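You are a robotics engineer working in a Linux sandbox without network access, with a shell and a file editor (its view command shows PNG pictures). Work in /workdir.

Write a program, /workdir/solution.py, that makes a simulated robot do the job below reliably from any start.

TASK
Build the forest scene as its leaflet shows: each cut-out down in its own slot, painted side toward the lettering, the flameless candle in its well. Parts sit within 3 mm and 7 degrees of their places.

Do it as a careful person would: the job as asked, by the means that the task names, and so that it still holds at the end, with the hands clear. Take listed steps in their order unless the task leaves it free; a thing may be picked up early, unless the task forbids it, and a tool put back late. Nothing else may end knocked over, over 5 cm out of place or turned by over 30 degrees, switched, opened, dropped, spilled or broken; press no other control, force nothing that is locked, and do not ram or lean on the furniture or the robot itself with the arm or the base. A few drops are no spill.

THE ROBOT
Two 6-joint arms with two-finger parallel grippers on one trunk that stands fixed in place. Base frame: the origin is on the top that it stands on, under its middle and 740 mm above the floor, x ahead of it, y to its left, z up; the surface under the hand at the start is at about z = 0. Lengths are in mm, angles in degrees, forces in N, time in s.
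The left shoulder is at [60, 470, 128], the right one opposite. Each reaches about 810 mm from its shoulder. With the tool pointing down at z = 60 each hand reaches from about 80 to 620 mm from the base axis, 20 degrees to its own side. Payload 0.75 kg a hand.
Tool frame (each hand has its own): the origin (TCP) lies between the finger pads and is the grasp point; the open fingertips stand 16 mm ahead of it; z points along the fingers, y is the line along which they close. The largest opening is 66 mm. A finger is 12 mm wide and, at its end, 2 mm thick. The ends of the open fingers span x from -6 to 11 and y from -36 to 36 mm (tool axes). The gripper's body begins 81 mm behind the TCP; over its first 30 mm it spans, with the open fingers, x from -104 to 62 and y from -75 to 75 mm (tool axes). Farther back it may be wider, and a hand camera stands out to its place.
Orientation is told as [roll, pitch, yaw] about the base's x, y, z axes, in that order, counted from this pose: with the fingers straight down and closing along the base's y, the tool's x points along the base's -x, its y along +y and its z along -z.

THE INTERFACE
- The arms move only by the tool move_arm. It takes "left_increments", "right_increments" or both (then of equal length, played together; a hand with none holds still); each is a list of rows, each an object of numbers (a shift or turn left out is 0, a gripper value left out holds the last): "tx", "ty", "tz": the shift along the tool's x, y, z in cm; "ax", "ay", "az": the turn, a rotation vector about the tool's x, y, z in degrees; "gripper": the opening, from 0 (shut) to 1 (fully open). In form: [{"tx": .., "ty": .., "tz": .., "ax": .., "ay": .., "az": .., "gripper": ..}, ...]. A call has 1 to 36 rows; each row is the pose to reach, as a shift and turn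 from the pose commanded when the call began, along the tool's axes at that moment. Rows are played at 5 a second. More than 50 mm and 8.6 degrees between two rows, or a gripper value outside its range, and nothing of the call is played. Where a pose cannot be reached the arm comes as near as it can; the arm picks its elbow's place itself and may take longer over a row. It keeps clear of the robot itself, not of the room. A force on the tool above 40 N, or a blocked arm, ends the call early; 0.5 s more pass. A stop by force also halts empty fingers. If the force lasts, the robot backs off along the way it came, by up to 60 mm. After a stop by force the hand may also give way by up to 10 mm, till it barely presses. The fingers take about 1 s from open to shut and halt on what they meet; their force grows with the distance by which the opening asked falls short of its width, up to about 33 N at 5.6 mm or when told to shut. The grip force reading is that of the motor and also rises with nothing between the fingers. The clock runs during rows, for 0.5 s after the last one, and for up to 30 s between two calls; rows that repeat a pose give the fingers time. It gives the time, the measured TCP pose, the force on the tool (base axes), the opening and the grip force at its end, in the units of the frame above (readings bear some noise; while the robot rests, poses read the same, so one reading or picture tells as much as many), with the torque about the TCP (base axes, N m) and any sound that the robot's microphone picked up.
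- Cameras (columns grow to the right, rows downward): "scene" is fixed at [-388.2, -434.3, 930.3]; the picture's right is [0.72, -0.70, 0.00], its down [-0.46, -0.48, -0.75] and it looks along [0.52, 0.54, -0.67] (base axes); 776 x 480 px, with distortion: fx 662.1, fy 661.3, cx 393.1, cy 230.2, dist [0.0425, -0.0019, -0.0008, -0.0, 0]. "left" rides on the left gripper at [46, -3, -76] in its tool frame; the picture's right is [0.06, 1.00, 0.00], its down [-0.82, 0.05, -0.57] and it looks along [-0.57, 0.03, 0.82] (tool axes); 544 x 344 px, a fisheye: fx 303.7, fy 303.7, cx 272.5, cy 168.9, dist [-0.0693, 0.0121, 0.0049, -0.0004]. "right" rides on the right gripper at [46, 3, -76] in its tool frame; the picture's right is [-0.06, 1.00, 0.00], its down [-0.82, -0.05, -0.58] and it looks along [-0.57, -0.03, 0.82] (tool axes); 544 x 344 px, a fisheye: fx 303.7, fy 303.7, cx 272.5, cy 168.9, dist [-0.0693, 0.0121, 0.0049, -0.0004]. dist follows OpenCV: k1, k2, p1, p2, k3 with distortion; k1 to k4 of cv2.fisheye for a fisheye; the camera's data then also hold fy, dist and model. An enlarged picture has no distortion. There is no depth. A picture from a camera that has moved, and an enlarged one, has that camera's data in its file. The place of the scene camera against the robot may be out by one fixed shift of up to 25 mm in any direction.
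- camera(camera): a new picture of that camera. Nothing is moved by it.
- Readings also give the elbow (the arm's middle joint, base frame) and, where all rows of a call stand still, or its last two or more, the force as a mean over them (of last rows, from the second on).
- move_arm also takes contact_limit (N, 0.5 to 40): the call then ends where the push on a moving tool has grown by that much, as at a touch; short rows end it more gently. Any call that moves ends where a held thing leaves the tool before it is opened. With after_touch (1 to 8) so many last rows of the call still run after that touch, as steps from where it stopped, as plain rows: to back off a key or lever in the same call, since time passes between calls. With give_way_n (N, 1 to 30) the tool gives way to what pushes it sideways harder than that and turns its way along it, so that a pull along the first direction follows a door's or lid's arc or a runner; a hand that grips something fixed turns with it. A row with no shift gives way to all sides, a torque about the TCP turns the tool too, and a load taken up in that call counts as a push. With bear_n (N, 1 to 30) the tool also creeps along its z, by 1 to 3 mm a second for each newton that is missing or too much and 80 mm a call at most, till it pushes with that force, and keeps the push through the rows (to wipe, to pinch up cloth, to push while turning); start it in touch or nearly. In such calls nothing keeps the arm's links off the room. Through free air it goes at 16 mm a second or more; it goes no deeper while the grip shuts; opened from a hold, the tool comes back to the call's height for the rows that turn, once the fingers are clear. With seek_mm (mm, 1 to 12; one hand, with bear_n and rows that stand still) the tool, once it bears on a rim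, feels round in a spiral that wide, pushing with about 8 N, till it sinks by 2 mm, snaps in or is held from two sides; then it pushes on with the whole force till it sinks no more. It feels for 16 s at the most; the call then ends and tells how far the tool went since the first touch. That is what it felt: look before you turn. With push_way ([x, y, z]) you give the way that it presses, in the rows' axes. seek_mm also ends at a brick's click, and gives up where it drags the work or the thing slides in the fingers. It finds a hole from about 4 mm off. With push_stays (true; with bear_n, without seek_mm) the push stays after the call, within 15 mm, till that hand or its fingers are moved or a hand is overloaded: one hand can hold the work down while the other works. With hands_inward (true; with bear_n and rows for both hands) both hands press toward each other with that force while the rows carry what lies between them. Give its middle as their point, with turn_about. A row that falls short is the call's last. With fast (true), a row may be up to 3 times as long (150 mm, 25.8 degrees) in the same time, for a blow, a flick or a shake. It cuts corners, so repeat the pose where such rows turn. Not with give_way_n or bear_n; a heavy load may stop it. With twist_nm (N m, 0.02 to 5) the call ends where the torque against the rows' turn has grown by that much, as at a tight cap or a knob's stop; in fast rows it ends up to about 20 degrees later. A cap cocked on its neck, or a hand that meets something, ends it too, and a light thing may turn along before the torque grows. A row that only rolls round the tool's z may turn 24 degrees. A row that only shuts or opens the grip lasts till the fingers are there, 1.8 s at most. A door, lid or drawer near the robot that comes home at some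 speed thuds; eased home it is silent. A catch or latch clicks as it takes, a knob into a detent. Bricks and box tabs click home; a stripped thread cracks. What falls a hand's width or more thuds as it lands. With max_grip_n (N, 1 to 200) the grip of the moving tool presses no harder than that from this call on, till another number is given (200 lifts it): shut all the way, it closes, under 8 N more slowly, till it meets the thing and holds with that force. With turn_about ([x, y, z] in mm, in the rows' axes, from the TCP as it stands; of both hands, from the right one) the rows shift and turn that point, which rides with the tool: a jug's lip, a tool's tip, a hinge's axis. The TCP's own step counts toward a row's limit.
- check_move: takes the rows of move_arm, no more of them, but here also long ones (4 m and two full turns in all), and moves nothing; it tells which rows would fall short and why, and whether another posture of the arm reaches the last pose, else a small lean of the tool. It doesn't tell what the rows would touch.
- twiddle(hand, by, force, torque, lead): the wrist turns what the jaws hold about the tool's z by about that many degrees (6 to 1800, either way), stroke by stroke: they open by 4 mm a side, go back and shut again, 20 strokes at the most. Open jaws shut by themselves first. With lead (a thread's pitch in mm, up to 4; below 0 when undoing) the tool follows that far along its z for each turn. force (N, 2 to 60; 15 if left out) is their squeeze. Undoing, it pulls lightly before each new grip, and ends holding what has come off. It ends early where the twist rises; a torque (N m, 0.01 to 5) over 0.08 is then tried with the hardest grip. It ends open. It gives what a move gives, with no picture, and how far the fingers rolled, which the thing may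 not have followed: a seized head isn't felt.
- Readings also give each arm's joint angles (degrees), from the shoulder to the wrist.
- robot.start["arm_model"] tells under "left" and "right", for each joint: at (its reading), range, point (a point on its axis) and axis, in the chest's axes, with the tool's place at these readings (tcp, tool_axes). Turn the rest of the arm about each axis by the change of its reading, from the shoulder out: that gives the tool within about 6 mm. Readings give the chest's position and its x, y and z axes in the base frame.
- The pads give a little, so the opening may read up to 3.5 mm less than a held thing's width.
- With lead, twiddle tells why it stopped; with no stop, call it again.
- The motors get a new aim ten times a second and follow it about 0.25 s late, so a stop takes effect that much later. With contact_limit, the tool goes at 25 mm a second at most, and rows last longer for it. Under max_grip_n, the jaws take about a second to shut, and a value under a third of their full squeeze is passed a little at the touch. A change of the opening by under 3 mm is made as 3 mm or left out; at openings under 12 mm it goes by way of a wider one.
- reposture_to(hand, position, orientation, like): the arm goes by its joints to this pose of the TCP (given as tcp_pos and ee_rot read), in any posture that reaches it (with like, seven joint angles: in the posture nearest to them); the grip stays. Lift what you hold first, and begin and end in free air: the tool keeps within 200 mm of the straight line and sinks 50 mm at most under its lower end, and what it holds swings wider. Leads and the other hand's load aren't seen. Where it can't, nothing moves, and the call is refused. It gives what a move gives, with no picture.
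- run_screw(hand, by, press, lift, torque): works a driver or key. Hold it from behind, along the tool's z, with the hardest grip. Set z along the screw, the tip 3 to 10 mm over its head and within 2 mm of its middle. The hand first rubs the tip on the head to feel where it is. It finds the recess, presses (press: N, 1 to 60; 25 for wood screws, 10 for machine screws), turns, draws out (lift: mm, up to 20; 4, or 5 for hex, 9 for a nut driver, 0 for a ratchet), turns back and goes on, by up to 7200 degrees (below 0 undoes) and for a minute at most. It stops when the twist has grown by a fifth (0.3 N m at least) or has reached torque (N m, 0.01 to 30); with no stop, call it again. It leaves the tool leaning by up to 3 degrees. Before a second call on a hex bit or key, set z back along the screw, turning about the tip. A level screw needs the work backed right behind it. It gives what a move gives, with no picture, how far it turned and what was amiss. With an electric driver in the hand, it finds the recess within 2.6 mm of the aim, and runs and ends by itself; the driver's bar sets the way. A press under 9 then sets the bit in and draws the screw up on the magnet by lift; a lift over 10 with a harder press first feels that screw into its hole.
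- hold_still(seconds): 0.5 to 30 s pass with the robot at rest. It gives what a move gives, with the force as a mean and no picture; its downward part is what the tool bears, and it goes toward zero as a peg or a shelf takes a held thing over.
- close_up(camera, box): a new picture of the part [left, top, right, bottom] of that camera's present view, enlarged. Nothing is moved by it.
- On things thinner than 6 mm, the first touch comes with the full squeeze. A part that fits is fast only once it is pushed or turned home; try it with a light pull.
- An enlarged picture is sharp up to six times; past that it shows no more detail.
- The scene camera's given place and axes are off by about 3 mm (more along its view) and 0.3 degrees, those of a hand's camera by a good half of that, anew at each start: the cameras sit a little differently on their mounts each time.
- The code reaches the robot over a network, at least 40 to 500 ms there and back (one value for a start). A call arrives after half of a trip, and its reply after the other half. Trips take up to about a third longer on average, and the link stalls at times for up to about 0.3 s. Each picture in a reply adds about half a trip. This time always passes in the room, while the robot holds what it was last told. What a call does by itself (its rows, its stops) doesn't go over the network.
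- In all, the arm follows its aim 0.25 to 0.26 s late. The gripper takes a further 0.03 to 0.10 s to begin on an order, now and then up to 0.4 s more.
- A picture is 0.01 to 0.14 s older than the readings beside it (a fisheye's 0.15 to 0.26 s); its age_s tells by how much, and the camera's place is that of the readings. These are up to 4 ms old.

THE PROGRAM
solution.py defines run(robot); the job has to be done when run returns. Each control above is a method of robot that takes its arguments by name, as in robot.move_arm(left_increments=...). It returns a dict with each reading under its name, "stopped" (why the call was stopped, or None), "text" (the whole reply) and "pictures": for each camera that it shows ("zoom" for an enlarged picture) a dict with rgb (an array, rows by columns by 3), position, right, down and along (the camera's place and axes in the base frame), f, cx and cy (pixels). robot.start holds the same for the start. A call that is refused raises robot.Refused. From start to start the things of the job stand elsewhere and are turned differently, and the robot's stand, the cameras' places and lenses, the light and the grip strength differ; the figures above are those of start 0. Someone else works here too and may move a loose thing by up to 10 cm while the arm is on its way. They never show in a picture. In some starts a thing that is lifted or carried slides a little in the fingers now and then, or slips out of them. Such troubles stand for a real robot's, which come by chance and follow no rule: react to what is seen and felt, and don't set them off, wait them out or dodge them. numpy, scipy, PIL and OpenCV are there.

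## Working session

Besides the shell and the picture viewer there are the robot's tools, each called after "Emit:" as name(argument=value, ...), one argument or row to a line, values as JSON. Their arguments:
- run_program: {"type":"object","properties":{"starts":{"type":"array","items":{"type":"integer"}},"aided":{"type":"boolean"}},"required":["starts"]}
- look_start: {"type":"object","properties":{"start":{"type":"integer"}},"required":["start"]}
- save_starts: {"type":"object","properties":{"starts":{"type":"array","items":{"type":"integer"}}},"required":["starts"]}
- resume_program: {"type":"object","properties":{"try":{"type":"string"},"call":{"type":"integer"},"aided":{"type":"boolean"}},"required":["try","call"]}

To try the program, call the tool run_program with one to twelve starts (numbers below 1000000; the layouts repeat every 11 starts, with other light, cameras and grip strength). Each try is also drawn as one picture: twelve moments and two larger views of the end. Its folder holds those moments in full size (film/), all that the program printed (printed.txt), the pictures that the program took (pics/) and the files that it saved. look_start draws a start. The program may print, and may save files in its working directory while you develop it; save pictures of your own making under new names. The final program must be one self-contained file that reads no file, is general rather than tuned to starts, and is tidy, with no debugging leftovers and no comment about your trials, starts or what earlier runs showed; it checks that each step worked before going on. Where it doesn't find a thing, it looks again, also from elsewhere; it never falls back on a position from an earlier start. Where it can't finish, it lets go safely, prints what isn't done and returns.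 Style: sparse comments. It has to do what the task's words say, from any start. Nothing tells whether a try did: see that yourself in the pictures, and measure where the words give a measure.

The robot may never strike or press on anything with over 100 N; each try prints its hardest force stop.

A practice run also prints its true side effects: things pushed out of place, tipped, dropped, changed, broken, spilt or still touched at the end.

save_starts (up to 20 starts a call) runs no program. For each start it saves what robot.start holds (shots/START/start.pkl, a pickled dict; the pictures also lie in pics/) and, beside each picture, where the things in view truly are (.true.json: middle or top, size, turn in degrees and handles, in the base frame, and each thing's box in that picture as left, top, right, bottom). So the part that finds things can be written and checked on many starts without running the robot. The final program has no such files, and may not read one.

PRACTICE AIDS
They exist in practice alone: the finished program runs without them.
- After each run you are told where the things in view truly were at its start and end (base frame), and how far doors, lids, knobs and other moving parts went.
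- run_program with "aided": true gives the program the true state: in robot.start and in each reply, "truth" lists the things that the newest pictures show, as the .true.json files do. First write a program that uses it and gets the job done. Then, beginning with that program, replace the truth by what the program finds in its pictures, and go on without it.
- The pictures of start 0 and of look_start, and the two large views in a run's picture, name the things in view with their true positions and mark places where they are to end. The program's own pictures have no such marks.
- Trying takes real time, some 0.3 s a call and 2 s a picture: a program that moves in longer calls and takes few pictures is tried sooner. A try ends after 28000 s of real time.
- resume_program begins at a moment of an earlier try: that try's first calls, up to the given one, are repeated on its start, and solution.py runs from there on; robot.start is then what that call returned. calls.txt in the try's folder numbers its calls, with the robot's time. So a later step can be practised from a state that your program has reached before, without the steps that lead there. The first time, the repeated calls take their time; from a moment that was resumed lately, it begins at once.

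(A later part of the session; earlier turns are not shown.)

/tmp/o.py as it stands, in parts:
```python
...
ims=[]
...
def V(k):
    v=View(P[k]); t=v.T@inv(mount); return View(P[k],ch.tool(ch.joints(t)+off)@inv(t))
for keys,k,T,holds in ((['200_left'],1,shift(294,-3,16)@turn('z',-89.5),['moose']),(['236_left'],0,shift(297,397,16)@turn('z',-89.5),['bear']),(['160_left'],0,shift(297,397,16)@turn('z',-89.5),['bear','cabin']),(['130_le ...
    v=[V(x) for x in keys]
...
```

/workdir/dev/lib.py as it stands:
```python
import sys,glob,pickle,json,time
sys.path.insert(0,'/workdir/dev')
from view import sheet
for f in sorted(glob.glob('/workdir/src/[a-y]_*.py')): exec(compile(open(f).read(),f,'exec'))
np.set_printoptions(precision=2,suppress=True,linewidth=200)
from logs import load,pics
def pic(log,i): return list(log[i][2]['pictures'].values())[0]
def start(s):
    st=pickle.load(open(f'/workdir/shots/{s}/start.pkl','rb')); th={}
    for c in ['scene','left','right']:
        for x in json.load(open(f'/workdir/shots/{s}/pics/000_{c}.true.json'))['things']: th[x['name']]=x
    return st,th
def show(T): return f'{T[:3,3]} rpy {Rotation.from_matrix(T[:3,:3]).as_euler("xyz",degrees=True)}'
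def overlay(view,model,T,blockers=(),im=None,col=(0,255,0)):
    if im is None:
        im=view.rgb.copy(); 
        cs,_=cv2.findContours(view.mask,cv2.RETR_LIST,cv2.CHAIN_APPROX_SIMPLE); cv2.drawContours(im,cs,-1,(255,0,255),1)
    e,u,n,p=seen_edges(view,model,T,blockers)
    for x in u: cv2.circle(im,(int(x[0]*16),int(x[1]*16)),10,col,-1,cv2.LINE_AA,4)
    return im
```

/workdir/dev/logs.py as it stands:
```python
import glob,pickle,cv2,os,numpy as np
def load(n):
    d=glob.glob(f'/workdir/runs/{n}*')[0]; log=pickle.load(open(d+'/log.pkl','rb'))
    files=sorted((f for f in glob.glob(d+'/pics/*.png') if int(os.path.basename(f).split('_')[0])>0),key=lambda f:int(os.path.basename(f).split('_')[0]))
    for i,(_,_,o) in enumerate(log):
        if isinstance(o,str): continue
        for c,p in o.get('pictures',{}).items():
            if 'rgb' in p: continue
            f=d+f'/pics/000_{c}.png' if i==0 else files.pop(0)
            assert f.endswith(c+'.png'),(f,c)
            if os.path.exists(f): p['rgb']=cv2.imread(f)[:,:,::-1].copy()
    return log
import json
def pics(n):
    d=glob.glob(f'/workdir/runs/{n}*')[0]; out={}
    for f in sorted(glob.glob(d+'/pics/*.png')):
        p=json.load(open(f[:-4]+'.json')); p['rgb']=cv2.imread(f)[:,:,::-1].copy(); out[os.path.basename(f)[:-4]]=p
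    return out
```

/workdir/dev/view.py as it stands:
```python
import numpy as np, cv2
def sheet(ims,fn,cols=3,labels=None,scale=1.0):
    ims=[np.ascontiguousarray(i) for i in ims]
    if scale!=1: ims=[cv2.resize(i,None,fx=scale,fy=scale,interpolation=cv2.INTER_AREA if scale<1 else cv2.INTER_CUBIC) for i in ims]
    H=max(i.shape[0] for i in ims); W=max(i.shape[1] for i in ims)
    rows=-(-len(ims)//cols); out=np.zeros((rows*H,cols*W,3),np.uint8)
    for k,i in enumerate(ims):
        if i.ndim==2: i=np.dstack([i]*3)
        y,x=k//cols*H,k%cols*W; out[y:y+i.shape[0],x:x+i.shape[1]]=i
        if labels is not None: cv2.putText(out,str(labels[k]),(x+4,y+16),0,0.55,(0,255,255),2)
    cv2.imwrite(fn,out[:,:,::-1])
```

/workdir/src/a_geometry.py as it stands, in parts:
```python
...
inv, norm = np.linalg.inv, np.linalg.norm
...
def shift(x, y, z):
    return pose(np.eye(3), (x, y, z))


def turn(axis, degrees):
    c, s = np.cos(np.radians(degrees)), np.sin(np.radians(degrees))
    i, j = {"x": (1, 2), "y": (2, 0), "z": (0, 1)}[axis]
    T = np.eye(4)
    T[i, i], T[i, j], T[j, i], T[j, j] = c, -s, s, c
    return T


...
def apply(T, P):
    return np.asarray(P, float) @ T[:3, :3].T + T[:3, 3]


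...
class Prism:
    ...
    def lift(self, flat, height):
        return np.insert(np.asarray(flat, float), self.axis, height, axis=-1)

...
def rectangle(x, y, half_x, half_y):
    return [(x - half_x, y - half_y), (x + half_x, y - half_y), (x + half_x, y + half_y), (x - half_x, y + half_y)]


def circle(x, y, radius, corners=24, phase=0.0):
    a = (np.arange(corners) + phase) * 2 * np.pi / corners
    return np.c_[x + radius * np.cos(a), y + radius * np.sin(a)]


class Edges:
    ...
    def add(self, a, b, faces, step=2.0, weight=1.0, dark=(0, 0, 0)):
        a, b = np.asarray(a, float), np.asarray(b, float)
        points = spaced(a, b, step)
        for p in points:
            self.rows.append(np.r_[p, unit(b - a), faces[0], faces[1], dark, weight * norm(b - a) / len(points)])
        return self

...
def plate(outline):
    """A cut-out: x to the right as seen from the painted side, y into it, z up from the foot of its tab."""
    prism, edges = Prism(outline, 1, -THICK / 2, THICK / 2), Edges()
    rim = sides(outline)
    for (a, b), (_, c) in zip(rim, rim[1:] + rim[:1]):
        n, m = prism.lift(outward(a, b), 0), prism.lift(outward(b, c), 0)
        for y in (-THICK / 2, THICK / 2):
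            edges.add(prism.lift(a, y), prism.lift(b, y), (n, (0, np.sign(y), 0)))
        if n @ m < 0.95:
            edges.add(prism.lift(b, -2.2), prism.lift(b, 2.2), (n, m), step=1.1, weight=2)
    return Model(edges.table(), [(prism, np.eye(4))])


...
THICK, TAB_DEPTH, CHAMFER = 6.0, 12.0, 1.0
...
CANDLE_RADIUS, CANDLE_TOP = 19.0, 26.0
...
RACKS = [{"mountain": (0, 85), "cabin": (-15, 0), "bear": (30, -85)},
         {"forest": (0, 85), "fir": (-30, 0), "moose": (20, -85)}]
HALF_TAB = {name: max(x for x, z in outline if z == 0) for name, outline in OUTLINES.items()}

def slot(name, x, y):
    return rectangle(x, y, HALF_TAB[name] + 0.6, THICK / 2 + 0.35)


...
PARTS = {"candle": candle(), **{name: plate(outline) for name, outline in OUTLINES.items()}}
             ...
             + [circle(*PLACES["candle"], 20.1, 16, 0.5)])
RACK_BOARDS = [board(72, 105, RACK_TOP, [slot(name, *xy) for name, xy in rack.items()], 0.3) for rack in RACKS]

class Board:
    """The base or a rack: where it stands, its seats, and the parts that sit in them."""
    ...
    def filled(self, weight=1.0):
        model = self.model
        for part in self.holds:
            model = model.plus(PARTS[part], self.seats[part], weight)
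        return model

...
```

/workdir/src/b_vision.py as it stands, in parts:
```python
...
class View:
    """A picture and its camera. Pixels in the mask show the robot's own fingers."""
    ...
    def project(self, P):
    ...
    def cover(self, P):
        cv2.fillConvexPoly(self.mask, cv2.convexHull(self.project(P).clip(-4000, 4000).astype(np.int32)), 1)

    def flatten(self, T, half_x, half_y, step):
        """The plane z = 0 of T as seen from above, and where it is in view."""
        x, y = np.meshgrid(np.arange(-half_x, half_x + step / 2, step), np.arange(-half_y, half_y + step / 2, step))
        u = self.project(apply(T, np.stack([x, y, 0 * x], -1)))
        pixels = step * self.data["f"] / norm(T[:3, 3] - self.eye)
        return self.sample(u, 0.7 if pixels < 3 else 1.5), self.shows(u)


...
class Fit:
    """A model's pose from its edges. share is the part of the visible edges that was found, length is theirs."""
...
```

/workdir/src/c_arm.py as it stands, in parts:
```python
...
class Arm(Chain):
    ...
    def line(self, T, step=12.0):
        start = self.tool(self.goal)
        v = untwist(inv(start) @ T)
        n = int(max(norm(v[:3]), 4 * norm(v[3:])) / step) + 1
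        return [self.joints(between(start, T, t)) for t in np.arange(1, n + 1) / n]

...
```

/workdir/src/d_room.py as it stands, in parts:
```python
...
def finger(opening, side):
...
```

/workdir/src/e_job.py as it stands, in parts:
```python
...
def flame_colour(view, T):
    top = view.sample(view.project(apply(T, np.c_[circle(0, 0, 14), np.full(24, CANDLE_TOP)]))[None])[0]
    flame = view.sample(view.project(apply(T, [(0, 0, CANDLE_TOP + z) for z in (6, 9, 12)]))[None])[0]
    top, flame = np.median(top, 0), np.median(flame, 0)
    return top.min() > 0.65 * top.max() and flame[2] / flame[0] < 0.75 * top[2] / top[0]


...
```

View /tmp/a.png

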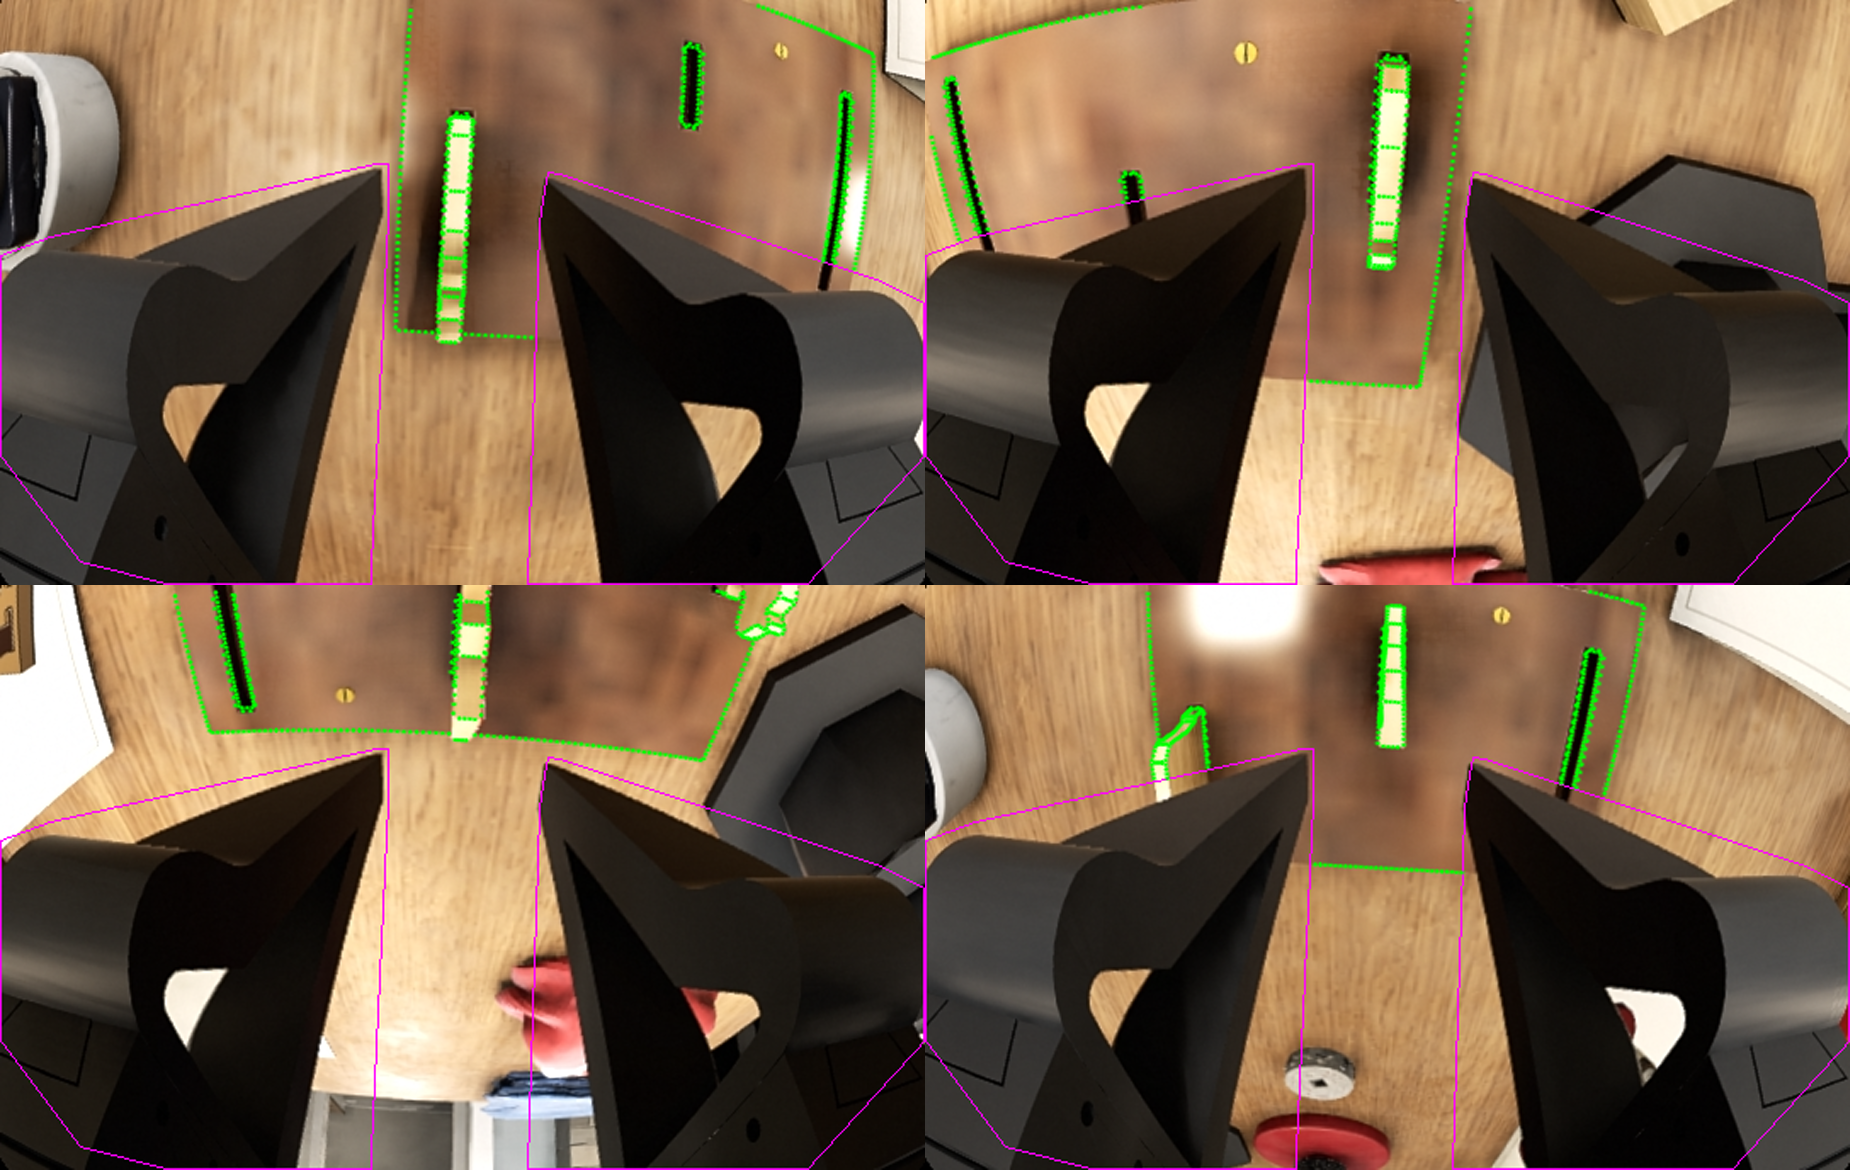

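```bash
cd /workdir && python3 - <<'E'
s=open('/tmp/o.py').read()
i=s.index("for keys,k,T,holds in")
s=s[:i]+'''
for keys,k,T,holds,name in ((['200_left'],1,shift(294,-3,16)@turn('z',-89.5),['moose'],'fir'),(['241_left','244_zoom'],0,shift(297,397,16)@turn('z',-89.5),['bear'],'bear'),(['166_left','169_zoom'],0,shift(297,397,16)@turn('z',-89.5),['bear','cabin'],'cabin'),(['135_left','138_zoom'],1,shift(294,-3,16)@turn('z',-89.5),['moose','fir'],'fir')):
    v=[V(x) for x in keys]
    for w in v:
        for side in (-1,1):
            Pf=finger(31 if len(v)==1 else 5,side); w.cover(apply(w.T@inv(mount),np.vstack([Pf[Pf[:,2]>-46],[(20,side*90,-50),(-60,side*90,-50),(-60,side*3,-50)]])))
    b=Board('r',RACK_BOARDS[k],16,RACKS[k],10,holds)
    f=Fit(b.filled(),T,v[:1],(),(3,.5)); print(keys,f.share,show(f.T))
    a=HALF_TAB[name]
    im=v[-1].flatten(f.T@shift(*RACKS[k][name],0),40,9,0.05)[0]
    im=(255*(im/255)**0.5).astype(np.uint8)
    for x in range(-4,5):
      for s in (-1,1): cv2.line(im,(int((40+s*a+x)*20),0),(int((40+s*a+x)*20),30 if x else 60),(0,255,0))
    for y in range(-6,7): cv2.line(im,(0,(9+y)*20),(40 if abs(y)!=3 else 120,(9+y)*20),(0,255,0)); cv2.line(im,(780,(9+y)*20),(800 if abs(y)!=3 else 830,(9+y)*20),(0,255,0))
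    ims.append(im)
sheet(ims,'/tmp/a.png',1,None,0.8)
'''
open('/tmp/o2.py','w').write(s)
E
python3 /tmp/o2.py
```

```text
['200_left'] 0.8682831094516559 [293.9   -2.42  15.78] rpy [  0.55   0.02 -89.59]
['241_left', '244_zoom'] 0.7937141842122293 [297.5  397.91  16.76] rpy [  0.15  -0.04 -89.53]
['166_left', '169_zoom'] 0.8530949685010764 [299.   395.63  16.01] rpy [ -0.22  -0.4  -89.42]
['135_left', '138_zoom'] 0.8316781282857838 [294.17  -2.97  14.87] rpy [  0.57  -0.02 -89.12]
```

View /tmp/a.png

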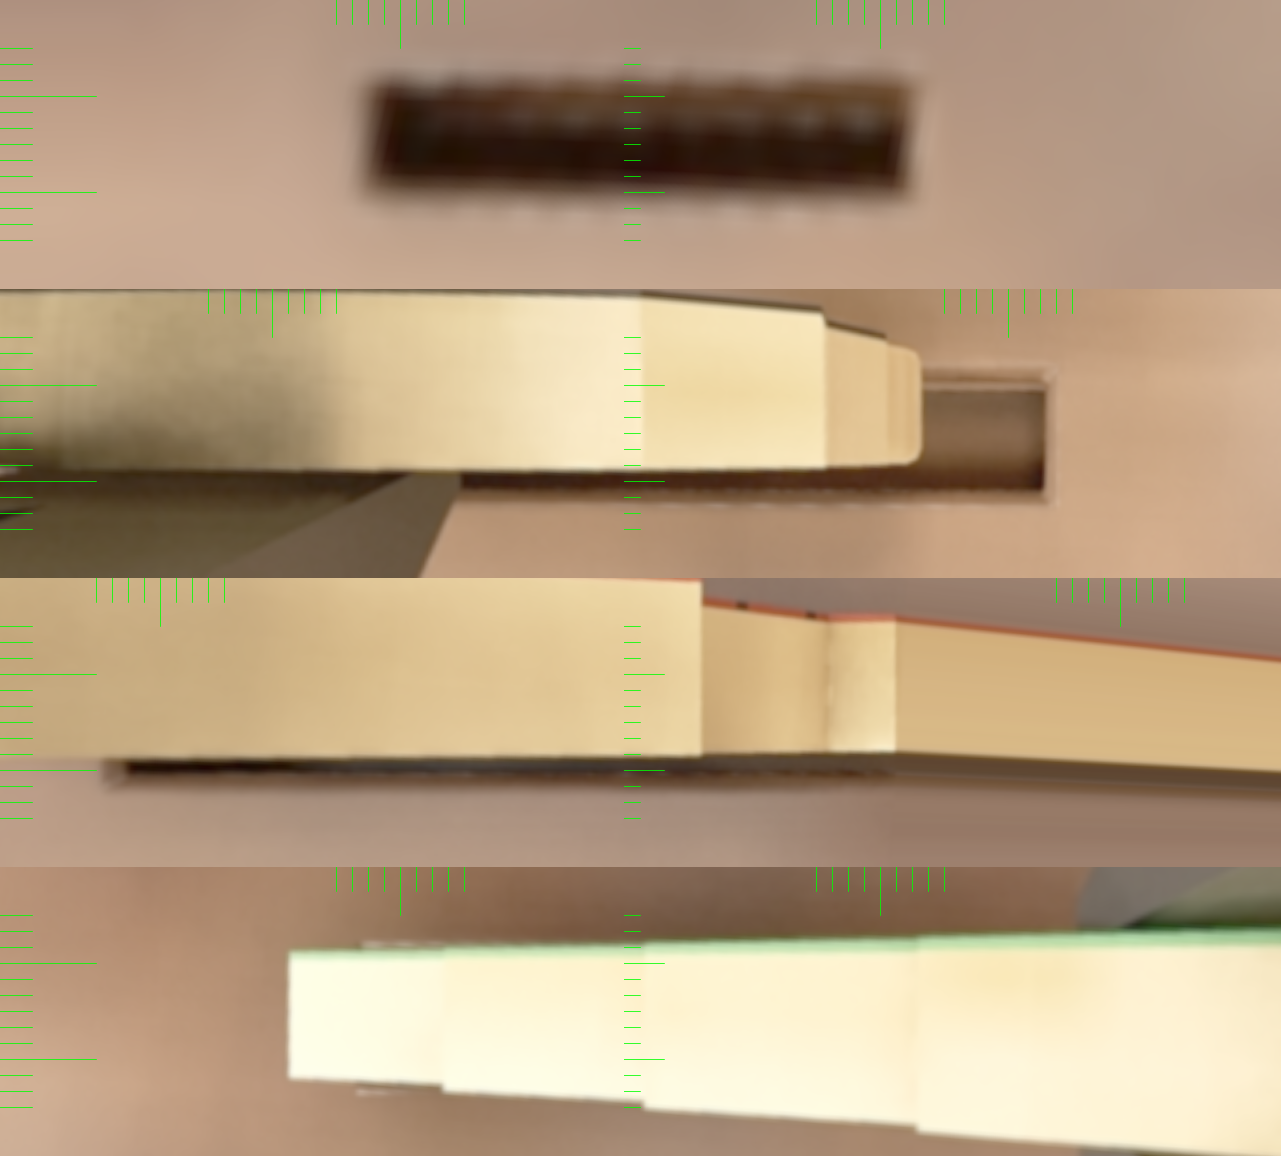

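```bash
cd /workdir && python3 - <<'E'
s=open('src/a_geometry.py').read()
s=s.replace('''def slot(name, x, y):
    return rectangle(x, y, HALF_TAB[name] + 0.6, THICK / 2 + 0.35)''','''def slot(name, x, y, play=0.6):
    return rectangle(x, y, HALF_TAB[name] + play, THICK / 2 + 0.35)''')
s=s.replace("[slot(name, *xy) for name, xy in rack.items()], 0.3)","[slot(name, *xy, 2) for name, xy in rack.items()], 0.5)")
s=s.replace('''        for y in (-THICK / 2, THICK / 2):
            edges.add(prism.lift(a, y), prism.lift(b, y), (n, (0, np.sign(y), 0)))
''','''        for y, weight in ((-THICK / 2 - 0.15, 0.4), (THICK / 2, 1)):  # the paint blurs the front edge
            edges.add(prism.lift(a, y), prism.lift(b, y), (n, (0, np.sign(y), 0)), weight=weight)
''')
open('src/a_geometry.py','w').write(s)
E
cat > /tmp/c.py <<'E'
exec(open('/workdir/dev/lib.py').read())
def white_discs(view, around, reach, count=8):
    image, ok = view.flatten(shift(0, 0, CANDLE_TOP) @ around, *reach, 2.0)
    white = np.log(image.min(2) + 15)
    patch = cv2.GaussianBlur(white, (0, 0), 1.5)
    def ring(radius, n):
        return np.sort([np.roll(patch, np.round(p).astype(int), (0, 1)) for p in circle(0, 0, radius / 2, n)], 0)
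    score = (ring(12, 8)[2] - ring(27, 12)[-4]) * ok
    spots = []
    for _ in range(count):
        i, j = cv2.minMaxLoc(score)[3]
        spots.append((score[j,i],around @ shift(2 * i - reach[0], 2 * j - reach[1], 0)))
        cv2.circle(score, (i, j), 12, -9, -1)
    return spots
ims=[]
for s in range(20):
    st,th=start(s); v=View(st['pictures']['scene']); c=np.array(th['flameless candle']['centre']) if 'flameless candle' in th else np.zeros(3)
    t=time.time(); out=[]
    for sc,T in white_discs(v,shift(210,150,0),(250,480)):
        f=Fit(PARTS["candle"], T, [v], (), (10, 10, 3, 0.5, 0.5, 0.1), (3, 1.5, 0.7))
        out.append(f"{'*' if norm(f.T[:2,3]-c[:2])<45 else ' '}{sc:.2f}/{f.share:.2f}/{int(flame_colour(v,f.T))}")
    print(s,c[:2],' '.join(out),round(time.time()-t,2))
    u=v.project(c).astype(int); ims.append(cv2.resize(cv2.getRectSubPix(v.rgb,(70,70),tuple(map(float,u))),(160,160),interpolation=cv2.INTER_CUBIC))
sheet(ims,'/tmp/a.png',10,range(20))
E
python3 /tmp/c.py
```

```text
0 [399. 178.]  0.85/0.47/0  0.76/0.33/0  0.65/0.42/0 *0.62/0.93/1  0.56/0.44/0  0.51/0.40/0  0.48/0.49/0  0.47/0.37/0 0.07
1 [287. 220.]  0.84/0.17/0  0.74/0.40/1  0.73/0.48/0  0.73/0.33/0 *0.60/0.97/1  0.59/0.40/0  0.56/0.46/0  0.56/0.42/0 0.07
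2 [356. 262.]  0.72/0.62/0  0.68/0.53/0  0.56/0.58/0  0.55/0.38/0  0.52/0.38/0 *0.51/0.93/1  0.51/0.46/0  0.51/0.43/0 0.07
3 [329. 216.]  0.71/0.47/0  0.65/0.17/0  0.64/0.43/0 *0.63/0.97/1  0.60/0.42/0  0.58/0.32/0  0.55/0.45/0  0.48/0.60/0 0.07
4 [347. 166.]  0.89/0.24/0 *0.69/0.92/1  0.66/0.37/0  0.61/0.24/0  0.58/0.43/0  0.52/0.41/0  0.49/0.33/0  0.44/0.47/0 0.07
5 [336. 173.]  0.93/0.38/0  0.91/0.33/0  0.67/0.52/0  0.53/0.39/0  0.52/0.48/0  0.52/0.35/0 *0.47/0.88/1  0.45/0.33/0 0.07
6 [139. -16.] *0.89/0.90/1  0.59/0.42/0  0.58/0.27/0  0.58/0.40/0  0.58/0.21/0  0.55/0.46/0  0.49/0.61/0  0.47/0.54/0 0.07
7 [369. 129.] *0.67/0.88/1  0.67/0.30/0  0.66/0.61/0  0.64/0.25/0  0.58/0.50/0  0.57/0.32/0  0.57/0.60/0  0.55/0.46/0 0.07
8 [147.  31.]  0.79/0.52/0 *0.72/0.94/1  0.65/0.42/0  0.64/0.46/1  0.55/0.43/0  0.53/0.40/0  0.52/0.37/0  0.51/0.29/0 0.07
9 [150. 326.] *0.60/0.96/1  0.59/0.42/0  0.55/0.44/0  0.54/0.69/0  0.54/0.25/0  0.48/0.58/0  0.44/0.33/0  0.40/0.56/0 0.07
10 [ 198. -148.] *0.81/0.96/1  0.72/0.45/0  0.65/0.36/0  0.54/0.28/0  0.47/0.28/0  0.45/0.41/0  0.39/0.47/0  0.38/0.61/0 0.07
11 [399. 178.] *0.69/0.95/1  0.65/0.43/0  0.60/0.57/0  0.49/0.59/1  0.46/0.45/0  0.43/0.35/0  0.40/0.48/0  0.40/0.48/0 0.07
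12 [287. 220.]  0.66/0.48/0  0.64/0.29/0  0.63/0.33/0 *0.63/0.93/1  0.61/0.45/0  0.52/0.55/0  0.51/0.36/0  0.47/0.31/0 0.07
13 [356. 262.]  0.80/0.42/0  0.70/0.33/0 *0.66/0.93/1  0.55/0.52/0  0.51/0.42/0  0.45/0.50/0  0.40/0.53/0  0.39/0.36/0 0.07
14 [329. 216.]  0.80/0.55/0  0.64/0.47/0  0.63/0.31/0  0.61/0.50/0  0.53/0.40/0  0.51/0.34/0 *0.50/0.97/1  0.48/0.50/0 0.07
15 [347. 166.]  0.67/0.34/0 *0.64/0.95/1  0.58/0.45/0  0.56/0.53/0  0.55/0.43/0  0.52/0.32/0  0.52/0.47/0  0.49/0.46/0 0.07
16 [336. 173.]  0.63/0.41/0  0.62/0.31/0 *0.58/0.93/1  0.58/0.44/0  0.57/0.41/0  0.56/0.41/0  0.56/0.30/0  0.56/0.33/0 0.07
17 [139. -16.] *0.90/0.98/1  0.66/0.40/1  0.65/0.39/0  0.65/0.42/0  0.64/0.38/0  0.58/0.48/0  0.57/0.48/0  0.51/0.38/0 0.07
18 [369. 129.]  0.84/0.26/0  0.73/0.53/0  0.70/0.57/0  0.67/0.56/0  0.58/0.47/0  0.57/0.21/0  0.55/0.46/0  0.53/0.29/0 0.07
19 [147.  31.] *1.13/0.97/1  0.72/0.31/0  0.71/0.39/0  0.70/0.41/0  0.62/0.32/0  0.60/0.45/0  0.57/0.62/0  0.57/0.42/0 0.07
```

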